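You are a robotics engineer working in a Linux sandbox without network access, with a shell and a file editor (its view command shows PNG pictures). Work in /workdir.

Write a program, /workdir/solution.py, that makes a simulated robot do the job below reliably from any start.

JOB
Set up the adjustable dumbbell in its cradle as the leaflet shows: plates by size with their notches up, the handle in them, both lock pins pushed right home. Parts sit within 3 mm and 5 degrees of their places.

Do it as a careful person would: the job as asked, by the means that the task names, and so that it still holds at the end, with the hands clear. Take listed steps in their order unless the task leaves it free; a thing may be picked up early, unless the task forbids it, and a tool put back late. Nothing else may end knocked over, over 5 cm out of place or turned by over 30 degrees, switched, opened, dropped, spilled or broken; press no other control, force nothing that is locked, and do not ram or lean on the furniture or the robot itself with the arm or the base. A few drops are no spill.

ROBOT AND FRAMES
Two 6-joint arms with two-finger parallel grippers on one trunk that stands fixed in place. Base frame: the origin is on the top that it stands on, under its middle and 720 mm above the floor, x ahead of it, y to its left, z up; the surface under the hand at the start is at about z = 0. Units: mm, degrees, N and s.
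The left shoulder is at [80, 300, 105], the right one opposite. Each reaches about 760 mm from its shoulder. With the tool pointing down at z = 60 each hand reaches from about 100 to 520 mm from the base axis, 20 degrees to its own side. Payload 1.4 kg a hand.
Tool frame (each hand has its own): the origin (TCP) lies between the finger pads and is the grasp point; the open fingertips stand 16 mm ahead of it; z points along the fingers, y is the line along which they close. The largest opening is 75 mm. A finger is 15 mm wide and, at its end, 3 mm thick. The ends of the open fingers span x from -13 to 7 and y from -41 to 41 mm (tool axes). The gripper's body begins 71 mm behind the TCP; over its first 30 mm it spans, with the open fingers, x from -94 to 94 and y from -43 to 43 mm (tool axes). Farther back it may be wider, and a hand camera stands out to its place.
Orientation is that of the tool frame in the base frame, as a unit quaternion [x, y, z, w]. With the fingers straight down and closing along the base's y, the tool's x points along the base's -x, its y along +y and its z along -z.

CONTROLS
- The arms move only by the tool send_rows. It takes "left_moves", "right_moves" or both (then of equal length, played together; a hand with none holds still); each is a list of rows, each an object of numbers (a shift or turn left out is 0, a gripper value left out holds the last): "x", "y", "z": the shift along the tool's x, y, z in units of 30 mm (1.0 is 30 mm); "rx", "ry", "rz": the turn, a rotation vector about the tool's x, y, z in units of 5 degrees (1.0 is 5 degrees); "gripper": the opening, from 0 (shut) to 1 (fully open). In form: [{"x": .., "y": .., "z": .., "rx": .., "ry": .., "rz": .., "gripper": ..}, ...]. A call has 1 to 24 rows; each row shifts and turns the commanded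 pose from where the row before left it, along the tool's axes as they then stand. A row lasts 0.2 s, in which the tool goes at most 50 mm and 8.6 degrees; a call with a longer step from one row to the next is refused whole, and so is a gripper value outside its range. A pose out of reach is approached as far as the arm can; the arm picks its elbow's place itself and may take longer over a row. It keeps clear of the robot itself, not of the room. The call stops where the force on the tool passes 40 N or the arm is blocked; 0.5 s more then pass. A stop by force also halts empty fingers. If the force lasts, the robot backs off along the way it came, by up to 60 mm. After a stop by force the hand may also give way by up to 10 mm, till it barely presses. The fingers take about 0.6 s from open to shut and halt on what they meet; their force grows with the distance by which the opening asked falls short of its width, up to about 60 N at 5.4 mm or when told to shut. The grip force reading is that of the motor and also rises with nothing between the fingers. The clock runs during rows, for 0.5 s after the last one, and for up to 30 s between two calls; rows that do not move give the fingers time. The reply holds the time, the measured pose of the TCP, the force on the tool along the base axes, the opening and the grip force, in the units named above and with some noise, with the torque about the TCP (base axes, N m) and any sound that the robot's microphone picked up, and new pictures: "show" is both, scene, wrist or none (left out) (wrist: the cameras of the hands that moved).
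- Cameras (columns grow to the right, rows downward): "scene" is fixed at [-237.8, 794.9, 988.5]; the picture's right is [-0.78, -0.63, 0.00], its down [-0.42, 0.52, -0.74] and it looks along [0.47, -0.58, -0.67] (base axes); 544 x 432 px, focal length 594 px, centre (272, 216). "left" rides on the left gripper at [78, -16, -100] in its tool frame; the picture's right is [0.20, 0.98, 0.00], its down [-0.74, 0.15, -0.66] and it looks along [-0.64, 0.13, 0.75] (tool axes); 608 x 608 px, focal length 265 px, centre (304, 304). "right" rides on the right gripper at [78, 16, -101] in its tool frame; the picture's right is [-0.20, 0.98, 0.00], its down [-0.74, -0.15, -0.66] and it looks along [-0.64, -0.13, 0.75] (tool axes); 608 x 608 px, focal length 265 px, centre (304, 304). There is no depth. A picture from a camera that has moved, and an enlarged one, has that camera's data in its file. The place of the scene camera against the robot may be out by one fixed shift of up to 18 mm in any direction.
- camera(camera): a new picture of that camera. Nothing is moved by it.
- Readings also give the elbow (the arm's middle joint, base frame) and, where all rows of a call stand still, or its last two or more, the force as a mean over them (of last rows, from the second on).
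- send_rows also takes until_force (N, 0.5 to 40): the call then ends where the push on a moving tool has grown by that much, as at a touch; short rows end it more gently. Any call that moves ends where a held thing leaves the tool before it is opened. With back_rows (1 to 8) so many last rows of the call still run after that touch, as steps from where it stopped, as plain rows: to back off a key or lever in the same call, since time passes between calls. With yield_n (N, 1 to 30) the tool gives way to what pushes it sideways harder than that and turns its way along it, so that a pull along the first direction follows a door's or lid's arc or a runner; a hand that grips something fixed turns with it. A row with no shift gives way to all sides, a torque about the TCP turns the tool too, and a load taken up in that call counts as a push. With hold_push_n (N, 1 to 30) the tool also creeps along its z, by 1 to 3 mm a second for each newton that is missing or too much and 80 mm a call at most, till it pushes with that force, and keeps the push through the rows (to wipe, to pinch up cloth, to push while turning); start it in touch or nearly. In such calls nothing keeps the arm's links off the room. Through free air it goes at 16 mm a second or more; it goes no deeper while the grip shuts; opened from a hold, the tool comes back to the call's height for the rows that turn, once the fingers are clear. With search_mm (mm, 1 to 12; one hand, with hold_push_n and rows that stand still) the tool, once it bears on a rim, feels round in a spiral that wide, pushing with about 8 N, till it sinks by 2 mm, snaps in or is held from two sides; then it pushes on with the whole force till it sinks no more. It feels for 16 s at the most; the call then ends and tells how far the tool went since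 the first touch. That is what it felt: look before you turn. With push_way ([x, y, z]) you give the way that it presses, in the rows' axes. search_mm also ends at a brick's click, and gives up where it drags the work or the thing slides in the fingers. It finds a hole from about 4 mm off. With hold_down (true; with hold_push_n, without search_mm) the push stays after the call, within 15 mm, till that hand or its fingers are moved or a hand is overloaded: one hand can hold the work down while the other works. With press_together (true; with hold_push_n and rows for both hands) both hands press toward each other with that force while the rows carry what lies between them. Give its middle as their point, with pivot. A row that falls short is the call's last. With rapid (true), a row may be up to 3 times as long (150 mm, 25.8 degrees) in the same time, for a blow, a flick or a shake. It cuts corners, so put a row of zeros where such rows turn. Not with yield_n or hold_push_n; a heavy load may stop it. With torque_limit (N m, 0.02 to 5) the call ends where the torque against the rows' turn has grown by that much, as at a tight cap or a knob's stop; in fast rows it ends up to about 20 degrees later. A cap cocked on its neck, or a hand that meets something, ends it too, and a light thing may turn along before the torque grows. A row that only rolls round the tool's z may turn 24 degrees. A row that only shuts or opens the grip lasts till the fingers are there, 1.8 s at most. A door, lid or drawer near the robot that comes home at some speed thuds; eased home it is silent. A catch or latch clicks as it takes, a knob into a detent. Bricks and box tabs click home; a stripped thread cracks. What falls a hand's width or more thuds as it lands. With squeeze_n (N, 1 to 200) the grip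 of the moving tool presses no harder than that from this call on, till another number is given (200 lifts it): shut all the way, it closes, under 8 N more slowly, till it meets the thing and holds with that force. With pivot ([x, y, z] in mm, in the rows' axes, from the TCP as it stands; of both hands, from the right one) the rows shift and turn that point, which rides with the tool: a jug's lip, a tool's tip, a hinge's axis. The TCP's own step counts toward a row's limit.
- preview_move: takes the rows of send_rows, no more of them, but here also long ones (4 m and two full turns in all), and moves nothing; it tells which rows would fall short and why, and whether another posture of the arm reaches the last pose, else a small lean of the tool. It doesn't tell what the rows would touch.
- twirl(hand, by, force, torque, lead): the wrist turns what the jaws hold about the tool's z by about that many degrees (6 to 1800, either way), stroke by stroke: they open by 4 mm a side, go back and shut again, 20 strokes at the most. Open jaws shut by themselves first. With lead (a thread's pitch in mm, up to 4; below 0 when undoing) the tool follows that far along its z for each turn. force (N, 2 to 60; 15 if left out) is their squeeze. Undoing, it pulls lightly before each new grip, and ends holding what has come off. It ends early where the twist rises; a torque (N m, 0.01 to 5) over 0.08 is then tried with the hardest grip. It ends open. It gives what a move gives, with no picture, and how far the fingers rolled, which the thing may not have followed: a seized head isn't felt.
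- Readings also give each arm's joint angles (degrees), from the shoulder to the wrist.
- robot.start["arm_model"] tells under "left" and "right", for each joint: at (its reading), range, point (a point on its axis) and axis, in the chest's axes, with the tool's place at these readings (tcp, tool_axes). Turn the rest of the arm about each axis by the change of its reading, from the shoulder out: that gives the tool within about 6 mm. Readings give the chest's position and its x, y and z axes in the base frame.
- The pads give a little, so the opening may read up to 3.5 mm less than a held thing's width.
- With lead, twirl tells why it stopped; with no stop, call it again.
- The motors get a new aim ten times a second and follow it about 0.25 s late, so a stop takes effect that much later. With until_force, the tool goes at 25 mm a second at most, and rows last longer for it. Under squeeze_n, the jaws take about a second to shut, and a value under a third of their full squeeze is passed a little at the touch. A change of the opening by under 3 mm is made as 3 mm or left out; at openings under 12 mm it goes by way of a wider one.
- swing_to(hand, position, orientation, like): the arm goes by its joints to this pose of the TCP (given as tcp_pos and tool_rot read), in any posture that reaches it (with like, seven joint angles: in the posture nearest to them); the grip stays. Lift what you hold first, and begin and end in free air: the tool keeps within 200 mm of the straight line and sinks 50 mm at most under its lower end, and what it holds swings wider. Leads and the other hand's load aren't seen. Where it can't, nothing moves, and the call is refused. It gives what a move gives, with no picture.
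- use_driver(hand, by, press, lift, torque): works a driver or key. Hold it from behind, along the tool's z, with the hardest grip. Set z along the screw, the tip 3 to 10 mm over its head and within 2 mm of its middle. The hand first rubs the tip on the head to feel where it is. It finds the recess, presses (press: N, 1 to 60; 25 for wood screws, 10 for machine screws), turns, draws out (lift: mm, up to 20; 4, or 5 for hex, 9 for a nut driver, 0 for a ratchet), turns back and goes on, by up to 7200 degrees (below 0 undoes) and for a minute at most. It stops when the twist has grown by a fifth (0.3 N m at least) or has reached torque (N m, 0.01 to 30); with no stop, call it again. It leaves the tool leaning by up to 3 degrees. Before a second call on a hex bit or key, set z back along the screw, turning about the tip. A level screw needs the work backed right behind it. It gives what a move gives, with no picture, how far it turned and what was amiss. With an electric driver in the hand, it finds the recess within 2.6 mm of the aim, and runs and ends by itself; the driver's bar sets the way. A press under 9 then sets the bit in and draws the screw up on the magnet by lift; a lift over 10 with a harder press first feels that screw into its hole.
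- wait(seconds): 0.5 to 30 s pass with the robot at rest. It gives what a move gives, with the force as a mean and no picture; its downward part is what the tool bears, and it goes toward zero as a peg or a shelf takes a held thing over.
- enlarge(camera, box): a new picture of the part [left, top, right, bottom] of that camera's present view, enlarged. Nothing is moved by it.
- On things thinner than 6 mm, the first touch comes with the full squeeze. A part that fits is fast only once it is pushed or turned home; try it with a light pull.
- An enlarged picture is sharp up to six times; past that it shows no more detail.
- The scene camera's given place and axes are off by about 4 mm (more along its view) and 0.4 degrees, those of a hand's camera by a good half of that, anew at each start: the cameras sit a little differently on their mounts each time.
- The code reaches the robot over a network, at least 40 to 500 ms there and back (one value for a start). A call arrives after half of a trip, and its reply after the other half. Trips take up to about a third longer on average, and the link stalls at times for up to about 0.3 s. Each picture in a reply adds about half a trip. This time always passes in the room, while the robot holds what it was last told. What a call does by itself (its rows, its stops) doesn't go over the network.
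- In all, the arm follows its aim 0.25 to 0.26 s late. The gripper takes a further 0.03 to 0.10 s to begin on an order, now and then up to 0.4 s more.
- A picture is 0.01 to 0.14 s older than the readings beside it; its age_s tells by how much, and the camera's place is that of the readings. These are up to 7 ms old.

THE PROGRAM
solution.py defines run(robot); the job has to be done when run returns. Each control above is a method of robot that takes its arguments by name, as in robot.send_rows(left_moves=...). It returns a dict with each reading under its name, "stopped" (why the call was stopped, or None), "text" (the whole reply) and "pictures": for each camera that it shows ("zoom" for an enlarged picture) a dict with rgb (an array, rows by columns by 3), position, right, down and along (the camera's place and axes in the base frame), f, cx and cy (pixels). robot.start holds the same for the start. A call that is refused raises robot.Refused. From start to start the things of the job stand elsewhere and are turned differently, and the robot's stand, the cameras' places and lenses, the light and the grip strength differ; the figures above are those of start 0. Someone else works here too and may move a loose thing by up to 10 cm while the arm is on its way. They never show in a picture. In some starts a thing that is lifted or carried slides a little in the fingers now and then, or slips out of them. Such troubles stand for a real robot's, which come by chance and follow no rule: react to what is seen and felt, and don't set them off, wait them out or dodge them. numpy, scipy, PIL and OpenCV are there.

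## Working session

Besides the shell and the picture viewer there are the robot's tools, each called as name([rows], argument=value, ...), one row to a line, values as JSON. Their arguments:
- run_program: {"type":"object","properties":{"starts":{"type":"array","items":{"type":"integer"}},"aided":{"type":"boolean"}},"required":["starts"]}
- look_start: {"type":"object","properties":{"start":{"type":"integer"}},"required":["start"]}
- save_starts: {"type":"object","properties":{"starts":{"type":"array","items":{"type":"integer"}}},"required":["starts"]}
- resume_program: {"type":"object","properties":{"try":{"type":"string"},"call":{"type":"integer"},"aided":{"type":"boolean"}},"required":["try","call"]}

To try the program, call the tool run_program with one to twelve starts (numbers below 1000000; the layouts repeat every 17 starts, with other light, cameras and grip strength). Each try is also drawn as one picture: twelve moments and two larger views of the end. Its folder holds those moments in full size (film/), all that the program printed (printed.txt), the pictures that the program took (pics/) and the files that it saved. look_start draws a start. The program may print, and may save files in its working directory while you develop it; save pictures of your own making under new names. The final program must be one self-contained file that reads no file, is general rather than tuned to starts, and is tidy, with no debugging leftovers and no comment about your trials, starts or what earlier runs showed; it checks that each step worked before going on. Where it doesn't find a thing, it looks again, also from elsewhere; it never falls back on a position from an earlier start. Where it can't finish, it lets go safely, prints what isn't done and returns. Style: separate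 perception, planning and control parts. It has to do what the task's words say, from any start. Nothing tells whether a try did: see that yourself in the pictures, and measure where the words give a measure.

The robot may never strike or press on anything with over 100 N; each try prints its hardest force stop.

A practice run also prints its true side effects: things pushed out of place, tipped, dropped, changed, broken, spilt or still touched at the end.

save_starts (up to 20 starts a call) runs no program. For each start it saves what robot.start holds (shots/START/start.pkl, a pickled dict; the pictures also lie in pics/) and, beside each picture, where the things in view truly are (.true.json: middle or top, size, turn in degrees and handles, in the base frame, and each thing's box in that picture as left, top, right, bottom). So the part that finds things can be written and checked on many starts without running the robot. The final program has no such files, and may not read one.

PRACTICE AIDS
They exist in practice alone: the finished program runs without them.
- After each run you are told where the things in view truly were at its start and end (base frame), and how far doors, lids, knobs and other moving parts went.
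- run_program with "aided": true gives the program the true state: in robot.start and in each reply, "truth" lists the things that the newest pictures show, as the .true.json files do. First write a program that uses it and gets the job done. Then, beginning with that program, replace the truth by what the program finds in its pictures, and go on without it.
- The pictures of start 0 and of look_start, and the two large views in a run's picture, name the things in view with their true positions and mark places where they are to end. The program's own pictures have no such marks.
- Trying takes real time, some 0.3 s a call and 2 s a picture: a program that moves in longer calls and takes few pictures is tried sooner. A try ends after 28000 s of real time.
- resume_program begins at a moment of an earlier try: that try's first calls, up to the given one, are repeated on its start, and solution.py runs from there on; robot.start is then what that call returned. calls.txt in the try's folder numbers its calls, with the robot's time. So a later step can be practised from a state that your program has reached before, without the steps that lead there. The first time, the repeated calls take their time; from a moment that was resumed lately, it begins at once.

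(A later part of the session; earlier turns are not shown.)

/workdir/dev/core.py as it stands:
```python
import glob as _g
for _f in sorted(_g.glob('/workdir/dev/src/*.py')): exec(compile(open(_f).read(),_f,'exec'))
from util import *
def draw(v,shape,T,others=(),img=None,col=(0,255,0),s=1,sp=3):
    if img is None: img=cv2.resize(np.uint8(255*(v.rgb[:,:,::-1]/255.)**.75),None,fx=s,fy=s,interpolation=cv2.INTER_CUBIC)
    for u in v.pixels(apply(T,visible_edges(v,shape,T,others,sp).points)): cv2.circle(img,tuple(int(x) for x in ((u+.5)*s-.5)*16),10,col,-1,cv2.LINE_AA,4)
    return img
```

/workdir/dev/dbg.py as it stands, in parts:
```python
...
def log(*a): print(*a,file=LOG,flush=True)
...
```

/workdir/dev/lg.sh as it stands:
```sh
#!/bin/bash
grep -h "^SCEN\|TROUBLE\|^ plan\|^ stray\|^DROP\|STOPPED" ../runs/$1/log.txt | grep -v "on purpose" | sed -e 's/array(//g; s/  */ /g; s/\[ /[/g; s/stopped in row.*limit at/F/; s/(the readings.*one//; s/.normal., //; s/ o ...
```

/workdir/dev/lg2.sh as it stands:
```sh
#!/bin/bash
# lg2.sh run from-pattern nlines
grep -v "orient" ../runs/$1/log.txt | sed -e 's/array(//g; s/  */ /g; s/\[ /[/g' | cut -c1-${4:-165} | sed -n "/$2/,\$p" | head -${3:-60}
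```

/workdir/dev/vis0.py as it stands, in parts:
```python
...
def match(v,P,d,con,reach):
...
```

```bash
cd /workdir/dev; ./lg.sh 044_start526 200 45; echo; ./lg.sh 044_start528 200 20; echo;  ./lg.sh 044_start527 200 30
```

```text
SCENARIO {'2 of the right': ('late', (-20, 15, 85, 0, -12, 0)), 'handle': ('late', (-30, 20, 110, 0, 0, 8))}
 go 31 l [81. 179. 208.] err [6.5 -1.2 -34.6 -1.1 -2.2 0. ] F [-1.5 0.8 -0.8] w 0.0 STOPPED stopped in row 6 (left hand): the held thing left the tool; the commanded pose is now the measured one q [21
TROUBLE 32 the red plate slipped out of the fingers
 stray 42 red plate 3 ([15.4, 204.7, 40. , -3.4, -90. , -3.4]), [0.08, 1. , -0. ]), 'up', [-1. , 0.08, 0. ]), 'true-est [0.6 -0.7 -0. ] y-94.0 t90')
 plan 14 grasp [26. 0. 30. -0. -145. -0.] 10.0 tool [-15. 207. 66. 5. 125. -2.] rest [-40. 390. 40. 0. 0. 155.]
DROP 316 [-22. -81. 148. 0. -11. 0.]
 stray 328 black plate 3 None
 stray 330 black plate 4 ([1.5, -83. , 60.5, -0.5, 45.3, 0.2]), [-0.01, 1. , -0.01]), 'up', [0.71, 0.01, 0.7 ]), 'true-est [-1.5 -1. 1.5] y-90.0 t45')
 plan 5 grasp [-39. 0. 35. 0. 125. 0.] 10.0 tool [-1. -83. 112. -1. 170. -1.] rest [-10. -265. 52. 0. 0. 0.]
TROUBLE 333 the black plate is not where it was
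 stray 343 black plate 3 None
 stray 345 black plate 4 ([1.5, -82.6, 60.5, -0.3, 45.4, 0.3]), [-0.01, 1. , -0. ]), 'up', [0.71, 0.01, 0.7 ]), 'true-est [-1.5 -1.4 1.5] y-90.0 t45')
 plan 5 grasp [-39. 0. 35. 0. 125. 0.] 10.0 tool [-1. -83. 112. -1. 170. -0.] rest [-10. -265. 52. 0. 0. 0.]
TROUBLE 348 the black plate is not where it was
 stray 358 black plate 3 None
 stray 360 black plate 4 ([1.4, -82.8, 60.5, -0.4, 45.5, 0.3]), [-0.01, 1. , -0. ]), 'up', [0.71, 0.01, 0.7 ]), 'true-est [-1.4 -1.2 1.5] y-90.0 t45')
 plan 5 grasp [-39. 0. 35. 0. 125. 0.] 10.0 tool [-1. -83. 112. -1. 171. -0.] rest [-10. -265. 52. 0. 0. 0.]
TROUBLE 363 the black plate is not where it was
 stray 373 black plate 3 None
 stray 375 black plate 4 None
 stray 377 black plate 5 None
 stray 379 black plate 5 None
 stray 381 black plate 5 None
 stray 383 black plate 5 None
 stray 385 black plate 5 None
 stray 387 black plate 5 None
 stray 389 black plate 5 None
 stray 391 black plate 5 None
 stray 393 black plate 5 ([-329.2, -3.3, 46.1, -28. , -32.3, 82.2]), [-0.78, 0.08, -0.63]), 'up', [-0.63, -0.02, 0.78]), 'true-est [329.2 -80.7 15.9] y-90.0 t45')
 plan 25 grasp [-36. 0. 38. 0. 140. 0.] 10.0 tool [-355. -40. 73. -95. 79. 2.] rest [-10. -265. 52. 0. 0. 0.]
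TROUBLE 396 the black plate is not where it was
 stray 406 black plate 3 None
 stray 408 black plate 4 None
 stray 410 black plate 5 None
 stray 412 black plate 5 None
 stray 414 black plate 5 None
 stray 416 black plate 5 None
 stray 418 black plate 5 None
 stray 420 black plate 5 None
 stray 422 black plate 5 None
 stray 424 black plate 5 None
 stray 426 black plate 5 None
 stray 428 black plate 5 None
 go 444 r [-21. -98. 154.] err [43. 2.6 68.9 4.8 -17.5 -2.9] F [-0.9 0. 4. ] w 9.8 STOPPED F 41 N  q [39. -6. 96. 51. 114. 37.]
TROUBLE 445 the right arm did not get there (F 41 N )

SCENARIO {'1': ('late', (30, 40, 115, 0, -8, 0)), 'handle': ('late', (-75, 10, 108, 0, 0, 4))}
DROP 235 [30. 124. 174. 0. -8. 0.]
 stray 247 black plate 3 ([171.5, 124.4, 52. , -4.2, 134.9, 1.7]), [-0.06, 1. , -0. ]), 'up', [0.71, 0.04, -0.71]), 'true-est [-3.5 1.6 2. ] y-86.0 t129')
 plan 4 grasp [-31. 0. -40. 0. 20. 0.] 10.0 tool [165. 124. 103. -5. 155. 1.] rest [-10. 265. 52. 0. 135. 0.]
 plan 17 grasp [-35. 0. -39. 0. 35. 0.] 10.0 tool [-13. 264. 104. 0. 170. 0.] rest [-10. 265. 52. 0. 90. 0.]
 plan 16 grasp [-52. 0. -3. 0. 80. 0.] 10.0 tool [-14. 262. 104. 0. 170. 0.] rest [-10. 265. 52. 0. 45. 0.]
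 plan 15 grasp [-39. 0. 35. 0. 125. 0.] 10.0 tool [-14. 262. 104. 0. 170. 0.] rest [-10. 265. 52. 0. 0. 0.]
TROUBLE 326 the black plate still lies wrong
 plan 1 grasp [24. 0. -56. 0. -20. -0.] 10.0 tool [-26. 78. 172. 1. 160. 1.] rest [-10. 265. 52. 0. 135. 0.]
TROUBLE 353 the black plate has the wrong side up
 plan 17 grasp [-35. 0. -39. 0. 35. 0.] 10.0 tool [-8. 260. 104. 0. 170. 0.] rest [-10. 265. 52. 0. 90. 0.]
 plan 16 grasp [-52. 0. -3. 0. 80. 0.] 10.0 tool [-10. 262. 104. 0. 170. 0.] rest [-10. 265. 52. 0. 45. 0.]
 plan 15 grasp [-39. 0. 35. 0. 125. 0.] 10.0 tool [-7. 265. 104. 0. 170. 0.] rest [-10. 265. 52. 0. 0. 0.]
 plan 1 grasp [23. 0. -57. 0. -19. -0.] 10.0 tool [-24. 80. 173. 1. 160. 0.] rest [-10. 265. 52. 0. 135. 0.]
TROUBLE 440 the black plate has the wrong side up
 plan 17 grasp [-35. 0. -39. 0. 35. 0.] 10.0 tool [-7. 262. 104. 0. 170. 0.] rest [-10. 265. 52. 0. 90. 0.]
 plan 16 grasp [-52. 0. -3. 0. 80. 0.] 10.0 tool [-9. 264. 104. 0. 170. 0.] rest [-10. 265. 52. 0. 45. 0.]
 plan 15 grasp [-39. 0. 35. 0. 125. 0.] 10.0 tool [-11. 265. 104. 0. 170. 0.] rest [-10. 265. 52. 0. 0. 0.]
 go 493 l [-49. 265. 132.] err [16.4 -5.9 60.3 -2.5 -7.8 0.6] F [1. -0.7 1.4] w 0.0 STOPPED stopped in row 16 (left hand): the held thing left the tool; the commanded pose is now the measured one q [2
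TROUBLE 494 the black plate slipped out of the fingers

SCENARIO {'3 of the right': ('late', (20, -30, 110, 0, -10, 0)), '1 of the right': ('late', (0, 4, 60, 0, -4, 0)), 'left lock': ('late', (-30, 140, 15, 0, 0, 0))}
DROP 185 [18. -143. 171. -0. -9. -0.]
 stray 197 blue plate 3 ([149.7, -48.4, 5. , 25.7, -113.1, -113.1]), [0., 0., 1.]), 'up', [-0.43, 0.9 , -0. ]), 'true-est [-0.7 -0.6 -0. ] y134.0 t90')
 plan 9 grasp [29. 13. 4. 54. 54. -78.] 34.0 tool [122. -58. 18. -142. 89. 25.] rest [-10. -265. 5. 0. 127. 127.]
TROUBLE 210 the blue plate was missed by the grip
 stray 221 blue plate 3 ([154.7, -44.9, 5. , 25. , -113.5, -113.5]), [0., 0., 1.]), 'up', [-0.42, 0.91, -0. ]), 'true-est [-1.7 -2.1 -0. ] y133.0 t90')
 plan 8 grasp [26. 13. -13. 96. -62. 8.] 37.5 tool [137. -67. 18. 25. 143. -8.] rest [-10. -265. 46. 69. -0. 166.]
TROUBLE 233 the blue plate was missed by the grip
 stray 244 blue plate 3 ([156. , -43.7, 5. , 25.3, -113.3, -113.3]), [0., 0., 1.]), 'up', [-0.43, 0.91, -0. ]), 'true-est [-1. -2.3 -0. ] y133.0 t90')
 plan 7 grasp [29. 13. 15. 84. -84. 59.] 34.0 tool [124. -43. 18. 87. 137. -15.] rest [-10. -265. 5. 69. -69. -69.]
 go 255 r [125. -44. 166.] err [4.6 2.4 -83.4 1.7 -2.6 0.3] F [-0.6 -0.8 0.1] w 0.0 STOPPED stopped in row 5 (right hand): the held thing left the tool; the commanded pose is now the measured one q [3
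TROUBLE 256 the blue plate slipped out of the fingers
 stray 267 blue plate 3 ([152.9, -40.9, 5. , 27.1, -112.1, -112.1]), [0., 0., 1.]), 'up', [-0.46, 0.89, -0. ]), 'true-est [-0.9 -2.1 -0. ] y136.0 t90')
 plan 9 grasp [26. 13. -13. 96. -62. 8.] 37.5 tool [136. -64. 18. 22. 144. -7.] rest [-10. -265. 46. 69. -0. 166.]
TROUBLE 279 the blue plate was missed by the grip
 stray 290 blue plate 3 ([155.9, -33.5, 5. , 27.7, -111.7, -111.7]), [0., 0., 1.]), 'up', [-0.47, 0.88, -0. ]), 'true-est [-0.9 -2.5 -0. ] y136.0 t90')
 plan 8 grasp [29. 13. 4. 54. 54. -78.] 34.0 tool [129. -44. 18. -144. 87. 25.] rest [-10. -265. 5. 0. 127. 127.]
 plan 9 grasp [-29. -13. 0. -43. 43. 82.] 34.0 tool [-39. -264. 18. -107. 107. 34.] rest [-10. -265. 5. -90. 0. -0.]
 plan 9 grasp [-29. -13. 0. -43. 43. 82.] 34.0 tool [-39. -265. 18. -107. 107. 34.] rest [-10. -265. 5. -90. 0. -0.]
 plan 9 grasp [-29. -13. 0. -43. 43. 82.] 34.0 tool [-40. -265. 18. -107. 107. 34.] rest [-10. -265. 5. -90. 0. -0.]
TROUBLE 371 the blue plate still lies wrong
 plan 9 grasp [-29. -13. 0. -43. 43. 82.] 34.0 tool [-39. -265. 18. -107. 107. 34.] rest [-10. -265. 5. -90. 0. -0.]
 plan 9 grasp [-29. -13. 0. -43. 43. 82.] 34.0 tool [-40. -265. 18. -107. 107. 34.] rest [-10. -265. 5. -90. 0. -0.]
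TROUBLE 417 the blue plate is not where it was
 stray 428 blue plate 3 ([-6.6, -354.2, 5. , -90. , 0.1, -0.1]), [-0., 0., -1.]), 'up', [0., 1., 0.]), 'true-est [-0.4 -0.8 -0. ] y100.0 t90')
 plan 13 grasp [-26. -13. -13. -79. -122. -94.] 37.5 tool [-32. -367. 18. 56. 135. -18.] rest [-10. -265. 46. 0. 45. 0.]
TROUBLE 440 the blue plate was missed by the grip
 stray 451 blue plate 3 ([-4.6, -353.5, 5. , 1.1, -126.8, -126.8]), [0., 0., 1.]), 'up', [-0.02, 1. , -0. ]), 'true-est [-1.4 -0.5 -0. ] y109.0 t90')
 plan 12 grasp [26. 13. -13. 96. -62. 8.] 37.5 tool [-30. -367. 18. 55. 136. -17.] rest [-10. -265. 46. 69. -0. 166.]
TROUBLE 463 the blue plate was missed by the grip
```

```bash
cd /workdir/dev; ./lg2.sh 044_start528 "TROUBLE 326" 75 150 | grep -v "^ go"; cat t_plan.py
```

```text
TROUBLE 326 the black plate still lies wrong
== seat a black plate in slot 1 of the left end call 326 t 560.6 real 555
 sight 330 black 0.49 168 [0.9 265.2 51.4 0.9 0.5 1.1] true-est [-0.9 -2.2 0.6] y-90.0 t0
 sight 332 black 0.44 159 [1.1 264.9 51.7 1.6 0.4 0.7] true-est [-1.1 -1.9 0.3] y-90.0 t0
 grip 334 0 9.7 
 sight 340 black 0.50 169 [-2. 78.9 116.8 0.3 -0.4 -0.3] true-est [-2. -1.9 1.2] y-91.0 t0
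 sight 341 black 0.33 105 [-1.8 78.2 117. 0.7 -0.3 -0.7] true-est [-2.2 -0.2 1. ] y-91.0 t0
 plan 1 grasp [24. 0. -56. 0. -20. -0.] 10.0 tool [-26. 78. 172. 1. 160. 1.] rest [-10. 265. 52. 0. 135. 0.]
 sight 346 black 0.66 117 [-12.6 266.1 95.1 -0.1 135.4 0.8] true-est [-3.4 -0.1 -2.1] y-90.0 t42
 sight 348 black 0.63 117 [-10.1 266.5 72.1 0.5 135.5 0.6] true-est [-2.9 -0.5 -2.1] y-91.0 t41
 grip 352 27 26.7 
TROUBLE 353 the black plate has the wrong side up
== seat a black plate in slot 1 of the left end call 353 t 617.6 real 623
 plan 17 grasp [-35. 0. -39. 0. 35. 0.] 10.0 tool [-8. 260. 104. 0. 170. 0.] rest [-10. 265. 52. 0. 90. 0.]
 sight 357 black 0.43 138 [-9.3 260.1 51.3 0.6 135.6 0.5] true-est [-1.7 -0.1 0.7] y-90.0 t45
 sight 359 black 0.35 122 [-9.2 260.2 51.5 0.6 135.6 0.4] true-est [-1.8 -0.2 0.5] y-90.0 t45
 sight 361 black 0.34 122 [-9.4 260.3 51.8 0.6 135.3 0.4] true-est [-1.6 -0.3 0.2] y-90.0 t45
 grip 364 0 9.7 
 sight 367 black 0.57 85 [-14.2 267.1 93.8 0.8 91.2 0.9] true-est [-0.8 -0.1 0.2] y-90.0 t89
 sight 369 black 0.53 85 [-10.2 262.1 73.9 0.5 90.1 -0. ] true-est [-0.8 -0.1 0.1] y-91.0 t90
 grip 373 27 26.7 
 plan 16 grasp [-52. 0. -3. 0. 80. 0.] 10.0 tool [-10. 262. 104. 0. 170. 0.] rest [-10. 265. 52. 0. 45. 0.]
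 sight 377 black 0.55 142 [-5.9 262.5 51.3 2. 90. 0.2] true-est [-1.1 -0.5 0.7] y-91.0 t90
 sight 379 black 0.47 159 [-6.1 263.1 51.7 2.1 90.3 0.4] true-est [-0.9 -1.1 0.3] y-91.0 t90
 sight 381 black 0.46 154 [-6.2 263.4 51.7 2.5 90.3 0.6] true-est [-0.8 -1.4 0.3] y-91.0 t90
 grip 384 0 9.7 
 sight 387 black 0.61 93 [-12.8 266.4 94.3 0.9 46.1 0.7] true-est [-1.2 -0.4 -0.3] y-90.0 t135
 sight 389 black 0.57 90 [-10.6 262.8 73.2 0.4 45.4 -0.4] true-est [-1.4 -0.8 -0.2] y-91.0 t135
 grip 393 27 26.7 
 plan 15 grasp [-39. 0. 35. 0. 125. 0.] 10.0 tool [-7. 265. 104. 0. 170. 0.] rest [-10. 265. 52. 0. 0. 0.]
 sight 397 black 0.54 163 [-3.4 264.8 51.6 0.7 45.7 0.2] true-est [-1.6 0.2 0.4] y-90.0 t135
 sight 399 black 0.53 153 [-3.2 265.7 51.4 0.6 45.5 0.9] true-est [-1.8 -0.7 0.6] y-90.0 t135
from show import *
import time
def mkwork(run,n):
    calls,st=pickle.load(open(f'../runs/{run}/calls.pkl','rb'));key,d=state_at(run,n+1)
    w=object.__new__(Workplace);w.arms={};w.hold=None;w.lost=[];w.busy=set()
    for e,x in d['arms'].items():
        a=object.__new__(Arm);a.sign=e;a.side=SIDE_NAMES[e];a.chain=Chain(st['arm_model'][a.side],pose(st['chest position'],np.transpose(st['chest axes'])))
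        a.calibration=c=Calibration(a.chain,x[2]);c.state,c.cov,c.nominal_mount,c.cradle=x[:4];w.arms[e]=a;a.width=75
        a.q=a.solve(hand_pose((-20,e*170,230),-60*e,55,20))
    K={k.name:k for k in [HANDLE,PIN,*PLATES.values()]}
    w.cradle=Shape(d['pieces']);w.holders=[(RACK_CELL,T) for T in d['holders']];w.loose=[]
    for nm,T,s,l in d['loose']:
        t=Thing(K[nm],T);t.strayed=s;(w.lost if l else w.loose).append(t)
    return w
def desc(f,g):
    k=f.other_grasps.index(g)
    return ('face',list(product((27, 19), (10, -15, 35), (0, 180), range(45, 360, 45)))[k]) if k<84 else ('prong',list(product((35, 20, 0, 55, 72, 88, -20), (1, -1), (0,1), (1, -1)))[k-84])
if __name__=='__main__':
    for run,n,T in(('022_start114',39,from_twist([112.1,116.2,5,-29.6,-109.9,107.1])),('022_start113',50,from_twist([106.4,207.3,62,-17,0,0]))):
        w=mkwork(run,n);t=[t for t in w.loose if t.strayed][0];t.pose=T;f=PlateFitting(w,'red',1,5);a=w.arms[1];t0=time.time()
        print([(x.kind.colour,x.pose[:3,3].round()) for x in w.loose])
        R=[(w.room(a,t,g,t.pose),desc(f,g)) for g in f.other_grasps];print(time.time()-t0)
        for r in sorted(R,reverse=True)[:8]: print('  ',round(r[0],1),r[1])
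        t0=time.time()
        try: g,rest=w.plan_regrasp(a,t,f.other_grasps,f.rests());print(desc(f,g),to_twist(rest).round(),time.time()-t0)
        except Trouble as e: print(e,time.time()-t0)
    g=f.other_grasps[84];print('tool z in plate',g.pose[:3,2],'tool x',g.pose[:3,0],'tip',apply(g.pose,[0,0,16]))
```

```bash
cd /workdir/dev; ./lg2.sh 044_start527 "TROUBLE 279" 110 150 | grep -v "^ go" | cut -c1-150; cat src/b_shapes.py | sed -n '95,230p'
```

```text
TROUBLE 279 the blue plate was missed by the grip
== seat a blue plate in slot 3 of the right end call 279 t 532.4 real 474
 found handle []
 found lock pin []
 found handle []
 found lock pin []
 sight 290 blue 0.78 204 [156.4 -34.1 1.1 26.6 -112.5 -111.3] true-est [-1.4 -1.9 3.9] y136.0 t90
 sight 290 blue 0.85 197 [156.5 -34.9 1.9 26.8 -112.5 -111. ] true-est [-1.5 -1.1 3.1] y136.0 t90
 sight 290 blue 0.68 147 [155.9 -33.5 2.9 27.2 -112.5 -110.5] true-est [-0.9 -2.5 2.1] y136.0 t90
 stray 290 blue plate 3 ([155.9, -33.5, 5. , 27.7, -111.7, -111.7]), 'normal', [0., 0., 1.]), 'up', [-0.47, 0.88, -0. ]), 'true-est [-0.9 -2.5 -0. ] y
 plan 8 grasp [29. 13. 4. 54. 54. -78.] 34.0 tool [129. -44. 18. -144. 87. 25.] rest [-10. -265. 5. 0. 127. 127.]
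 sight 294 blue 0.68 194 [154.6 -35.3 2.3 27.4 -111.5 -110.9] true-est [0.4 -0.7 2.7] y136.0 t90
 sight 296 blue 0.72 145 [154.5 -35.1 2.8 26.9 -112. -111.3] true-est [0.5 -0.9 2.2] y136.0 t90
 sight 298 blue 0.75 132 [154.3 -34.5 2.5 27.2 -111.7 -111.4] true-est [0.7 -1.5 2.5] y136.0 t90
 grip 301 0 35.2 
 sight 304 blue 0.61 138 [-8.3 -265.3 49.1 -0.3 126.9 127.2] true-est [-0.7 -1.7 1.9] y9.0 t90
 sight 306 blue 0.54 138 [-10.8 -262.2 23.8 -0.8 -126.6 -126.9] true-est [-1.2 -2.8 1.2] y127.0 t90
 grip 310 48.0 48.1 
 plan 9 grasp [-29. -13. 0. -43. 43. 82.] 34.0 tool [-39. -264. 18. -107. 107. 34.] rest [-10. -265. 5. -90. 0. -0.]
 sight 314 blue 0.75 176 [-9.8 -263.1 2.5 -90.1 -0. 0.4] true-est [-0.2 -2.9 2.5] y108.0 t90
 sight 316 blue 0.74 146 [-9.4 -262.4 3.1 -90.3 -0.3 0.6] true-est [-0.6 -3.6 1.9] y108.0 t90
 sight 318 blue 0.74 127 [-9.2 -262.6 3.2 -90.3 0.2 0.3] true-est [-0.8 -3.4 1.8] y108.0 t90
 grip 321 0 34.7 
 sight 324 blue 0.64 131 [-10.3 -265.2 47.5 -90.1 0.7 0.1] true-est [-0.7 -2.8 1.5] y-126.0 t90
 sight 326 blue 0.54 131 [-8.6 -265.1 24.7 -90. -0. -0.1] true-est [-0.4 -2.9 1.3] y-28.0 t90
 grip 330 48.0 47.8 
 plan 9 grasp [-29. -13. 0. -43. 43. 82.] 34.0 tool [-39. -265. 18. -107. 107. 34.] rest [-10. -265. 5. -90. 0. -0.]
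 sight 334 blue 0.76 180 [-8.3 -265.1 2.5 -90.1 -0. 0.4] true-est [-0.7 -2.9 2.5] y108.0 t90
 sight 336 blue 0.74 149 [-8.1 -265.2 3.2 -90.3 -0.1 0.3] true-est [-0.9 -2.8 1.8] y108.0 t90
 sight 338 blue 0.73 128 [-7.7 -264.3 3.2 -90.3 0.3 0.2] true-est [-1.3 -3.7 1.8] y108.0 t90
 grip 341 0 35.0 
 sight 344 blue 0.63 131 [-10.2 -267. 48.8 -89.9 0.6 -0.4] true-est [-0.8 -2. 1.2] y-14.0 t90
 sight 346 blue 0.56 131 [-7.8 -264.3 24.3 -89.9 -0.3 -0.1] true-est [-1.2 -2.7 0.7] y-16.0 t90
 grip 350 48.0 47.8 
 plan 9 grasp [-29. -13. 0. -43. 43. 82.] 34.0 tool [-40. -265. 18. -107. 107. 34.] rest [-10. -265. 5. -90. 0. -0.]
 sight 354 blue 0.76 180 [-10.2 -265.1 2.7 -90.1 -0.1 0.4] true-est [0.2 -1.9 2.3] y108.0 t90
 sight 356 blue 0.75 144 [-9.7 -264.9 3.4 -90.3 -0.1 0.3] true-est [-0.3 -2.1 1.6] y108.0 t90
 sight 358 blue 0.73 138 [-9.6 -264.3 3.2 -90.2 0.2 0.3] true-est [-0.4 -2.7 1.8] y108.0 t90
 grip 361 0 35.0 
 sight 364 blue 0.62 131 [-9.3 -265.1 47.8 -90.2 0.3 0.6] true-est [-0.7 -1.9 1.2] y-76.0 t90
 sight 366 blue 0.55 131 [-9.1 -264.8 24.3 -90.3 -0.1 0.4] true-est [-0.9 -2.2 1.7] y-27.0 t90
 grip 370 48.0 47.8 
TROUBLE 371 the blue plate still lies wrong
== seat a blue plate in slot 3 of the right end call 371 t 725.6 real 655
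 plan 9 grasp [-29. -13. 0. -43. 43. 82.] 34.0 tool [-39. -265. 18. -107. 107. 34.] rest [-10. -265. 5. -90. 0. -0.]
 sight 375 blue 0.77 179 [-9. -264.8 2.8 -90.2 0.4 -0.1] true-est [0. -2.2 2.2] y107.0 t90
 sight 377 blue 0.74 143 [-8.2 -264.1 3.3 -90.3 0.4 -0.2] true-est [-0.8 -2.9 1.7] y107.0 t90
 sight 379 blue 0.73 132 [-8. -264.1 3.4 -90.3 0.7 -0.3] true-est [-1. -2.9 1.6] y107.0 t90
 grip 382 0 35.0 
 sight 385 blue 0.62 132 [-11.2 -267.1 48. -89.8 0.3 -0.2] true-est [-0.8 -2.9 1. ] y16.0 t90
 sight 387 blue 0.57 130 [-8.8 -263.8 25.8 -89.9 0.1 0.1] true-est [-1.2 -3.2 1.2] y-85.0 t90
    gaps = [WIDE_GAP]
    for (a, A), (b, B) in product(bodies, others):
        if np.linalg.norm(apply(A, a.middle) - apply(B, b.middle)) < a.radius + b.radius + WIDE_GAP:
            gaps += [a.distance(apply(inv(A) @ B, b.wire)), b.distance(apply(inv(B) @ A, a.wire))]
    return min(gaps)


def lowest(bodies):
    return min(apply(T, shape.corners)[:, 2].min() for shape, T in bodies)


def prisms_shape(prisms):
    """A shape of prisms along y, each given as (corners in x and z, y from, y to, colour)."""
    return Shape([(np.array([(x, y, z) for x, z in corners for y in (y0, y1)], float), colour)
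                  for corners, y0, y1, colour in prisms])


def rectangle(x0, x1, z0, z1):
    return [(x0, z0), (x1, z0), (x1, z1), (x0, z1)]


def polygon(radius, sides):
    """A regular polygon that stands on a flat; the radius is that of its flats."""
    a = (np.arange(sides) + 0.5) * 2 * np.pi / sides
    return np.c_[np.sin(a), np.cos(a)] * radius / np.cos(np.pi / sides)


def cradle_shape():
    """The origin is on the bench, under the cradle's middle."""
    half, base = 55.5, 7.2
    prisms = [(rectangle(-59.1, 59.1, 0, base), -177.4, 177.4, 'grey')]
    seats = [(COLLAR_RADIUS, 52, 76.9), (52, 76.9, 104.5), (46, 104.5, 132.1), (40, 132.1, 161.1)]
    for end in (-1, 1):
        for radius, y0, y1 in seats:
            floor, flat = AXIS_HEIGHT - radius, 0.425 * radius
            prisms.append((rectangle(-half, half, base, floor), end * y0, end * y1, 'grey'))
            for side in (-1, 1):
                cheek = [(flat, floor), (half, floor), (half, floor + 18), (flat + 18, floor + 18)]
                prisms.append((np.array(cheek) * [side, 1], end * y0, end * y1, 'grey'))
        for k in range(7):
            y = end * (FIRST_DIVIDER + k * SLOT_PITCH)
            for side in (-1, 1):
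                wall = rectangle(side * 17.15, side * half, base, DIVIDER_TOP)
                prisms.append((wall, y - 1.4, y + 1.4, 'grey'))
    return prisms_shape(prisms)


def plate_shape(colour):
    """An octagon with its notch up; the origin is its middle."""
    r, n, h = PLATE_RADIUS[colour], NOTCH_HALF, PLATE_THICKNESS / 2
    a = r * np.tan(np.pi / 8)
    prong = np.array([(n, -r), (a, -r), (r, -a), (r, a), (a, r), (n + 2, r), (n, r - 3)])
    throat = np.array([(0, -r), (n, -r), (n, -3), (8.5, -8.5), (0, -n)])
    parts = [(part * [side, 1], -h, h, colour) for side in (-1, 1)
             for part in (prong, throat[[0, 1, 3, 4]], throat[[1, 2, 3]])]
    return prisms_shape(parts + [(polygon(HOLE_RADIUS - 0.4, 8) - [0, HOLE_DROP], -h - 0.05, h + 0.05, 'black')])


def handle_shape():
    """The origin is the middle of the grip; the holes in its collars, which are left out, face down."""
    prisms = [(polygon(14, 20), -55, 55, 'orange')]
    for end in (-1, 1):
        prisms += [(polygon(COLLAR_RADIUS, 8), end * 55, end * COLLAR_FACE, 'black'),
                   (polygon(10, 20), end * COLLAR_FACE, end * 162, 'steel')]
    return prisms_shape(prisms)


def lathed(rings, sides):
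    """The corners of a round piece along y, from rings given as (y, radius)."""
    return np.array([(x, y, z) for y, radius in rings for x, z in polygon(radius, sides)])


def pin_shape():
    """The origin is where the shaft leaves the knob; the shaft points along -y."""
    knob = [(0, KNOB_RADIUS - 1), (1, KNOB_RADIUS), (KNOB_LENGTH - 1, KNOB_RADIUS), (KNOB_LENGTH, KNOB_RADIUS - 1)]
    shaft = [(-PIN_LENGTH, 1.6), (5 - PIN_LENGTH, 4), (0, 4)]
    return Shape([(lathed(knob, 20), 'yellow'), (lathed(shaft, 12), 'steel')])


def finger_shape(side):
    """In the tool's frame, with the jaws shut."""
    sections = [[(x, side * y, z) for x in (far, 7) for y in (0, thick)] for z, far, thick in FINGER_SECTIONS]
    return Shape([(np.array(a + b, float), 'black') for a, b in zip(sections, sections[1:])])


FINGERS = {side: finger_shape(side) for side in (-1, 1)}
PALM = prisms_shape([(rectangle(-92, 8, -88, -58), -45, 45, 'black'),         # the fingers' rail
                     (rectangle(-92, -12, -135, -88), -32, 32, 'black'),      # their motor
                     (rectangle(-12, 66, -130, -112), -25, 25, 'black'),      # the camera's boom
                     (rectangle(66, 97, -130, -94), -30, 30, 'black'),        # the camera
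                     (rectangle(-122, 34, -215, -135), -75, 75, 'black')])    # the wrist


def finger_bodies(tool, opening):
    return [(shape, tool @ shift(y=side * opening / 2)) for side, shape in FINGERS.items()]


CRADLE_BLOCKS = prisms_shape([(rectangle(-59.1, 59.1, 0, 7.2), -177.4, 177.4, 'grey'),
                              (rectangle(-55.5, 55.5, 0, 44), -161, -52, 'grey'),
                              (rectangle(-55.5, 55.5, 0, 44), 52, 161, 'grey')])
RACK_CELL = prisms_shape([(rectangle(-30, 30, 0, 5), -19, 19, 'wood'),
                          (rectangle(-29, 29, 5, 25), -19, -6, 'wood'), (rectangle(-29, 29, 5, 25), 6, 19, 'wood')])
HOLE = prisms_shape([(polygon(HOLE_RADIUS, 32), -0.1, 0.1, 'dark_red')])
LEAFLET_ROOM = prisms_shape([([(172, 0), (370, 0), (370, 272)], -290, 290, 'table')])    # it leans behind the cradle


class Kind:
    """A kind of thing. Height is that of its origin as it is laid out; alike lists turns that don't show."""

    def __init__(self, name, shape, colour, height, alike, weight=0.0, blocks=None, holder=None):
        self.name, self.shape, self.colour, self.height = name, shape, colour, height
        self.alike, self.weight, self.holder = np.array(alike), weight, holder
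        self.blocks = blocks or shape       # a plainer shape with the same outline

    def plainest(self, T):
        """Of the poses that look like T, the one that is most upright and turned least."""
        return max(T @ self.alike, key=lambda T: 10 * T[2, 2] + T[1, 1])


EITHER_WAY = [turn(), turn(z=180)]
EIGHT_ROLLS = [turn(y=roll) for roll in range(0, 360, 45)]


def plate_kind(colour, radius):
    shape = plate_shape(colour)
    return Kind(f'{colour} plate', shape, colour, radius + 5, EITHER_WAY, 2.6 * (radius / 40) ** 2,
                Shape(shape.pieces[:-1]), RACK_CELL)


CRADLE = Kind('cradle', cradle_shape(), 'grey', 0.0, EITHER_WAY, blocks=CRADLE_BLOCKS)
HANDLE = Kind('handle', handle_shape(), 'orange', COLLAR_RADIUS, EITHER_WAY, 6.5)
PIN = Kind('lock pin', pin_shape(), 'yellow', 12.0, [turn(y=roll) for roll in range(0, 360, 2)])
PLATES = {colour: plate_kind(colour, radius) for colour, radius in PLATE_RADIUS.items()}
```

```bash
cd /workdir/dev; ./lg2.sh 044_start527 "stray 197" 300 150 | grep -B4 -A1 "grip .* 0 " | grep -v "^--" | cut -c1-140 | head -48; cat show.py
```

```text
 sight 203 blue 0.75 147 [148.7 -47.9 2.7 25.4 -112.9 -112.3] true-est [0.3 -1.1 2.3] y134.0 t90
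 go 204 r [122. -60. 27.] err [0.7 -0.5 1.4 0.2 -0.2 0.2] F [1.3 0.5 0.8] w 47.6 
 sight 205 blue 0.76 133 [148.5 -47.6 2.6 25.4 -112.9 -112.4] true-est [0.5 -1.4 2.4] y134.0 t90
 go 206 r [121. -57. 18.] err [2. 0.8 6.2 0.3 -0.4 -0.3] F [0.7 0.9 0.1] w 47.6 
 grip 208 0 0.0 
 grip 209 48.0 47.6 
 sight 226 blue 0.74 169 [153.4 -45.6 3.2 24.3 -113.2 -113.4] true-est [-0.4 -1.4 1.8] y133.0 t90
 go 227 r [130. -66. 26.] err [-1.1 0.7 0. 0.2 0.2 0. ] F [-2.7 -0.4 0.2] w 51.5 
 sight 228 blue 0.72 159 [155. -48. 3.7 23.9 -113.5 -113.5] true-est [-2. 1. 1.3] y133.0 t90
 go 229 r [137. -70. 18.] err [1.9 0.4 1.4 -0.2 -0.3 0.1] F [-0.7 -0.4 0.2] w 51.5 
 grip 231 0 0.0 
 grip 232 51.5 52.0 
 sight 249 blue 0.64 172 [155.8 -45.6 3.6 25.4 -113. -113.7] true-est [-0.8 -0.4 1.4] y133.0 t90
 go 250 r [122. -42. 27.] err [-3.3 0.6 -5. -0.2 0.6 0.1] F [-0.2 0.4 0.1] w 47.8 
 sight 251 blue 0.61 132 [156.4 -45.2 3.9 26.4 -113. -112.9] true-est [-1.4 -0.8 1.1] y133.0 t90
 go 252 r [124. -45. 18.] err [1. -0.6 2.1 -0.1 0. -0. ] F [0. 0.8 -0.1] w 47.8 
 grip 254 0 34.7 
 go 255 r [125. -44. 166.] err [4.6 2.4 -83.4 1.7 -2.6 0.3] F [-0.6 -0.8 0.1] w 0.0 STOPPED stopped in row 5 (right hand): the held thing le
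left_width: 75.0
left_gripper_force: 0.0
left_joint angles: [-17.0, -14.1, 0.0, 104.4, 77.8, 86.9, -4.7]
left_elbow: [17.9, 287.0
 grip 256 0 0.0 
TROUBLE 256 the blue plate slipped out of the fingers
 sight 272 blue 0.73 169 [153.9 -42.9 3.4 26.2 -111.7 -112.2] true-est [-1.9 -0.1 1.6] y136.0 t90
 go 273 r [131. -64. 26.] err [-0.6 1.7 1. 0.3 -0.2 0.1] F [-0.5 0.4 1. ] w 52.0 
 sight 274 blue 0.72 162 [154.3 -43.6 3.2 26. -111.9 -112.2] true-est [-2.3 0.6 1.8] y136.0 t90
 go 275 r [137. -67. 18.] err [2.3 2. 2.7 0.5 -0.2 0.3] F [-1. -0.3 -0.4] w 52.0 
 grip 277 0 0.0 
 grip 278 51.5 51.1 
 sight 296 blue 0.72 145 [154.5 -35.1 2.8 26.9 -112. -111.3] true-est [0.5 -0.9 2.2] y136.0 t90
 go 297 r [129. -48. 27.] err [-0.8 -2.2 -2.3 -0.2 0.6 0.2] F [2.5 0.3 0. ] w 48.1 
 sight 298 blue 0.75 132 [154.3 -34.5 2.5 27.2 -111.7 -111.4] true-est [0.7 -1.5 2.5] y136.0 t90
 go 299 r [127. -45. 18.] err [-1.1 1.5 -0.5 -0.1 0.1 -0.2] F [1.2 0.6 0.2] w 48.1 
 grip 301 0 35.2 
 go 302 r [126. -44. 159.] err [0.1 1.3 -0.2 5. -9.5 -2.9] F [0.8 0.4 -4.4] w 35.2 
 sight 316 blue 0.74 146 [-9.4 -262.4 3.1 -90.3 -0.3 0.6] true-est [-0.6 -3.6 1.9] y108.0 t90
 go 317 r [-38. -268. 26.] err [-0.4 -0.6 -2. -0.1 0.1 -0.2] F [-0.5 0.5 1.2] w 48.1 
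 sight 318 blue 0.74 127 [-9.2 -262.6 3.2 -90.3 0.2 0.3] true-est [-0.8 -3.4 1.8] y108.0 t90
 go 319 r [-38. -263. 18.] err [0.6 -1.5 1.6 -0.1 -0.2 -0.1] F [0.9 -1.8 -0.2] w 48.1 
 grip 321 0 34.7 
 go 322 r [-38. -265. 161.] err [-0.2 -0.7 0.8 -1.2 -2.6 -2.3] F [-0.8 -0.8 -4.9] w 34.7 
 sight 336 blue 0.74 149 [-8.1 -265.2 3.2 -90.3 -0.1 0.3] true-est [-0.9 -2.8 1.8] y108.0 t90
 go 337 r [-37. -271. 26.] err [1.1 0.1 -0.6 -0.2 -0.2 0.2] F [0. 0.1 0.4] w 47.8 
 sight 338 blue 0.73 128 [-7.7 -264.3 3.2 -90.3 0.3 0.2] true-est [-1.3 -3.7 1.8] y108.0 t90
 go 339 r [-37. -264. 18.] err [1.1 -0.5 -0.1 0.1 -0.4 0. ] F [1.1 -1.4 1.1] w 47.8 
 grip 341 0 35.0 
 go 342 r [-36. -265. 160.] err [0.3 0.1 -1. -0.9 -2.1 -1.8] F [0.5 0. -5.6] w 35.0 
"""show.py run cols scale crop call..."""
from core import *
import re,os
KIND={k.colour:k for k in[HANDLE,PIN,*PLATES.values()]}
def getview(run,n):
    tr=pickle.load(open(f'../runs/{run}/trace.pkl','rb'));fs=[f for f in sorted(glob.glob(f'../runs/{run}/pics/*.png'),key=lambda f:int(os.path.basename(f).split('_')[0])) if re.search(r'(left|right|zoom).*png',f)]
    fs=fs[len(fs)-len(tr['views']):];k=[v[0] for v in tr['views']].index(n);_,side,(P,w,M),fits=tr['views'][k]
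    v=View(loadpic(fs[k]));v.pose=P;v.add_hand(inv(M),w);v.fits=fits;v.file=fs[k];v.doubt=spread(.7,.15);v.mount=M;v.width=w;return v
if __name__=='__main__':
    run=sys.argv[1];cols=int(sys.argv[2]);s=float(sys.argv[3]);crop=eval(sys.argv[4]);ims=[]
    for n in sys.argv[5:]:
        v=getview(run,int(n));im=cv2.resize(np.uint8(255*(v.rgb[:,:,::-1]/255.)**.7),None,fx=s,fy=s,interpolation=cv2.INTER_CUBIC)
        if v.fits:
            c,T,_=max(v.fits,key=lambda f:f[2]);draw(v,KIND[c].shape,inv(v.pose)@T,img=im,s=s)
        im=im[int(crop[1]*s):int(crop[3]*s),int(crop[0]*s):int(crop[2]*s)].copy();cv2.putText(im,n,(4,16),0,.55,(0,255,255));ims.append(im)
    ims+=[ims[0]*0]*(-len(ims)%cols);cv2.imwrite('/tmp/a.png',np.vstack([np.hstack(ims[k:k+cols]) for k in range(0,len(ims),cols)]))
_TR={}
def truth_at(run,n):
    if run not in _TR: _TR[run]=pickle.load(open(f'../runs/{run}/calls.pkl','rb'))[0]
    t=[c for c in _TR[run] if c[0]==n][0][3]['truth'];return t['things'] if isinstance(t,dict) else t
def state_at(run,n):
    st=pickle.load(open(f'../runs/{run}/trace.pkl','rb'))['states'];k=max(k for k in st if k<n);return st[k][0],pickle.loads(st[k][1])
def resized(v,s):
    p=dict(rgb=cv2.resize(v.rgb,None,fx=s,fy=s,interpolation=cv2.INTER_AREA),position=v.reported[:3,3],right=v.reported[:3,0],down=v.reported[:3,1],along=v.reported[:3,2]);s=p['rgb'].shape[0]/v.rgb.shape[0]
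    p.update(f=v.f*s,cx=(v.centre[0]+.5)*s,cy=(v.centre[1]+.5)*s);w=View(p);w.pose,w.doubt,w.fits=v.pose,v.doubt,v.fits;w.add_hand(inv(v.mount),v.width);return w
```

```bash
cd /workdir/dev; cat > t_gs.py <<'E'
import glob,re,collections
R=collections.defaultdict(list)
for f in sorted(glob.glob('../runs/0[234]*/log.txt')):
    L=[re.sub(r'\s+',' ',l) for l in open(f)]
    for i,l in enumerate(L):
        m=re.match(r' plan (\d+) grasp \[(.*?)\] ([\d.]+) tool \[(.*?)\] rest \[(.*?)\]',l)
        if not m or float(m[3]) in (10,8,24,28): continue
        res='?'
        for l2 in L[i+1:i+60]:
            if l2.startswith('TROUBLE'): res=l2[12:].strip()[-22:];break
            if re.match(r' grip \d+ [1-9]',l2) and res=='held': res='ok';break
            g=re.match(r' grip \d+ 0 ([\d.]+)',l2)
            if g and abs(float(g[1])-float(m[3]))<4: res='held'
        R[float(m[3])].append((f.split('/')[2][:3]+f.split('/')[2][9:],m[2].strip(),res))
for w in sorted(R):
    print(w,collections.Counter(r[2] for r in R[w]))
    for r in R[w]:
        if r[2]!='ok' or w%1: print('    ',r)
E
python3 t_gs.py
```

```text
23.8 Counter({'in is not where it was': 3, ' turned in the fingers': 1, 'ok': 1})
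     ('031401', '-0. 22. 9. 115. -115. 24.', ' turned in the fingers')
     ('031401', '-0. 8. 10. -122. 122. 11.', 'in is not where it was')
     ('031401', '-0. 14. 10. 122. 122. -11.', 'ok')
     ('031401', '-0. 8. 10. -122. 122. 11.', 'in is not where it was')
     ('031401', '-0. 3. 8. -110. 110. 30.', 'in is not where it was')
31.5 Counter({'ok': 2})
     ('030423', '-24. 13. -11. 79. -122. 94.', 'ok')
     ('030428', '24. -13. -11. -96. -62. -8.', 'ok')
34.0 Counter({'ok': 8, 'was missed by the grip': 1, 'ped out of the fingers': 1, 'te is not where it was': 1})
     ('044527', '29. 13. 4. 54. 54. -78.', 'was missed by the grip')
     ('044527', '29. 13. 15. 84. -84. 59.', 'ped out of the fingers')
     ('044527', '-29. -13. 0. -43. 43. 82.', 'te is not where it was')
37.5 Counter({'was missed by the grip': 4})
     ('044527', '26. 13. -13. 96. -62. 8.', 'was missed by the grip')
     ('044527', '26. 13. -13. 96. -62. 8.', 'was missed by the grip')
     ('044527', '-26. -13. -13. -79. -122. -94.', 'was missed by the grip')
     ('044527', '26. 13. -13. 96. -62. 8.', 'was missed by the grip')
40.0 Counter({'ok': 5, 'te is not where it was': 3, 'ped out of the fingers': 1})
     ('026307', '-32. -13. 20. -94. -94. -49.', 'ped out of the fingers')
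     ('029407', '-32. -13. 20. -94. -94. -49.', 'te is not where it was')
     ('044527', '32. -13. 20. -94. -94. -49.', 'te is not where it was')
     ('044527', '-32. 13. 20. 94. -94. 49.', 'te is not where it was')
```

```bash
cd /workdir/dev; export OMP_NUM_THREADS=1; ./lg2.sh 044_start527 "TROUBLE 417" 200 150 | grep -B3 -A1 "grip .* 0 " | grep -v "^--" | cut -c1-140 | head -44; python3 -W ignore show.py 044_start527 3 1.2 "(130,150,480,500)" 205 228 251 274 298 318
```

```text
 go 434 r [-36. -365. 26.] err [-0.6 1.7 -1.9 0.3 0.2 0.3] F [1.8 0.6 1.2] w 51.8 
 sight 435 blue 0.73 153 [-5.3 -357. 3.9 -90.3 1.3 -0.2] true-est [-1.7 2. 1.1] y76.0 t90
 go 436 r [-31. -369. 18.] err [-0.2 -0.2 1.6 0.2 -0. 0.3] F [0.1 0.6 0.2] w 51.8 
 grip 438 0 0.0 
 grip 439 51.5 51.3 
 go 457 r [-34. -365. 26.] err [0.5 2.6 -0.2 0.3 0. 0.1] F [0.2 1.2 1.4] w 52.0 
 sight 458 blue 0.73 160 [-4.5 -355. 3.1 -0.2 -126.5 -126.5] true-est [-1.5 1. 1.9] y109.0 t90
 go 459 r [-30. -368. 18.] err [-0.2 0.1 -0.8 0.5 0. 0. ] F [-1. 1.3 3.2] w 52.0 
 grip 461 0 0.0 
 grip 462 51.5 51.3 
 go 480 r [-32. -334. 27.] err [-0.5 -0.1 -0.9 0. 0.2 0.2] F [-0.2 0.5 0.7] w 48.1 
 sight 481 blue 0.66 141 [-0.1 -348.6 2.4 8.3 -123.3 -122.8] true-est [0.1 1.6 2.6] y115.0 t90
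 go 482 r [-31. -338. 18.] err [0.5 1. -0.4 0. -0. -0.1] F [0.2 0.2 1.7] w 48.1 
 grip 484 0 35.2 
 go 485 r [-30. -337. 160.] err [0.5 1.7 -0.6 0.4 0.1 -0.2] F [-1.4 0. -4. ] w 35.2 
 go 501 r [-32. -236. 26.] err [-0.2 -0.2 -1.5 0.2 0.5 0. ] F [-0.5 0.6 -0.1] w 48.1 
 sight 502 blue 0.73 129 [-9.4 -265.7 3.3 -70. -68.4 68.6] true-est [-1.6 -0.3 1.7] y-163.0 t90
 go 503 r [-27. -236. 18.] err [-2.4 -0.6 -0.3 0. 0.3 -0.2] F [-1.3 1. 3.6] w 48.1 
 grip 505 0 35.0 
 go 506 r [-29. -237. 160.] err [-0.6 0.5 -2.9 0.4 0.5 0.2] F [-0.1 -0.2 -4.6] w 35.0 
 go 520 r [-30. -251. 115.] err [0.8 0. -1.6 0.3 -0.3 -0.3] F [-0.6 1.3 0.8] w 26.9 
 sight 521 blue 0.53 133 [-9.3 -262.7 45.5 0.2 0.6 -27.8] true-est [-0.7 1.7 0.5] y65.0 t0
 go 522 r [-31. -251. 95.] err [0.4 -0.3 -0.4 0.1 -0. 0.2] F [-0.6 -0.1 0.6] w 26.9 
 grip 523 0 9.7 
 go 524 r [-30. -251. 220.] err [0.2 0.9 -1.7 0. -0. 0. ] F [-1.3 -0.5 -6. ] w 9.7 
 go 545 l [83. 217. 130.] err [-1.1 -0.1 -1.9 -0.1 0.2 -0.2] F [2. 0.4 0.3] w 26.9 
 sight 546 black 0.53 149 [106.9 216.9 55.7 -0.2 0.2 -0.7] true-est [-1.9 1.1 1.3] y-90.0 t0
 go 547 l [82. 217. 111.] err [1. 0.1 4.3 0.2 -0.2 0.1] F [0.6 0.2 0.3] w 26.9 
 grip 548 0 9.7 
 go 549 l [83. 217. 237.] err [1.2 0.6 -6.9 -1.4 -3. -0.7] F [-0.5 -0.2 -6.1] w 9.7 
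 go 565 l [82. 331. 129.] err [-0.2 1.6 -1. 0.1 0.6 0.5] F [0.4 -0.5 -0.1] w 26.7 
 sight 566 black 0.50 151 [106.3 330.7 54.1 0.4 0.4 0.1] true-est [-1.3 1.3 2.9] y-90.0 t0
 go 567 l [82. 330. 109.] err [0.6 -0.9 -0.2 -0. 0. -0.4] F [1.1 1.1 0.9] w 26.7 
 grip 568 0 9.7 
 go 569 l [82. 329. 233.] err [0.4 0.6 -2. 0.1 -2.1 0.4] F [-0.5 -0.2 -5.2] w 9.7 
```

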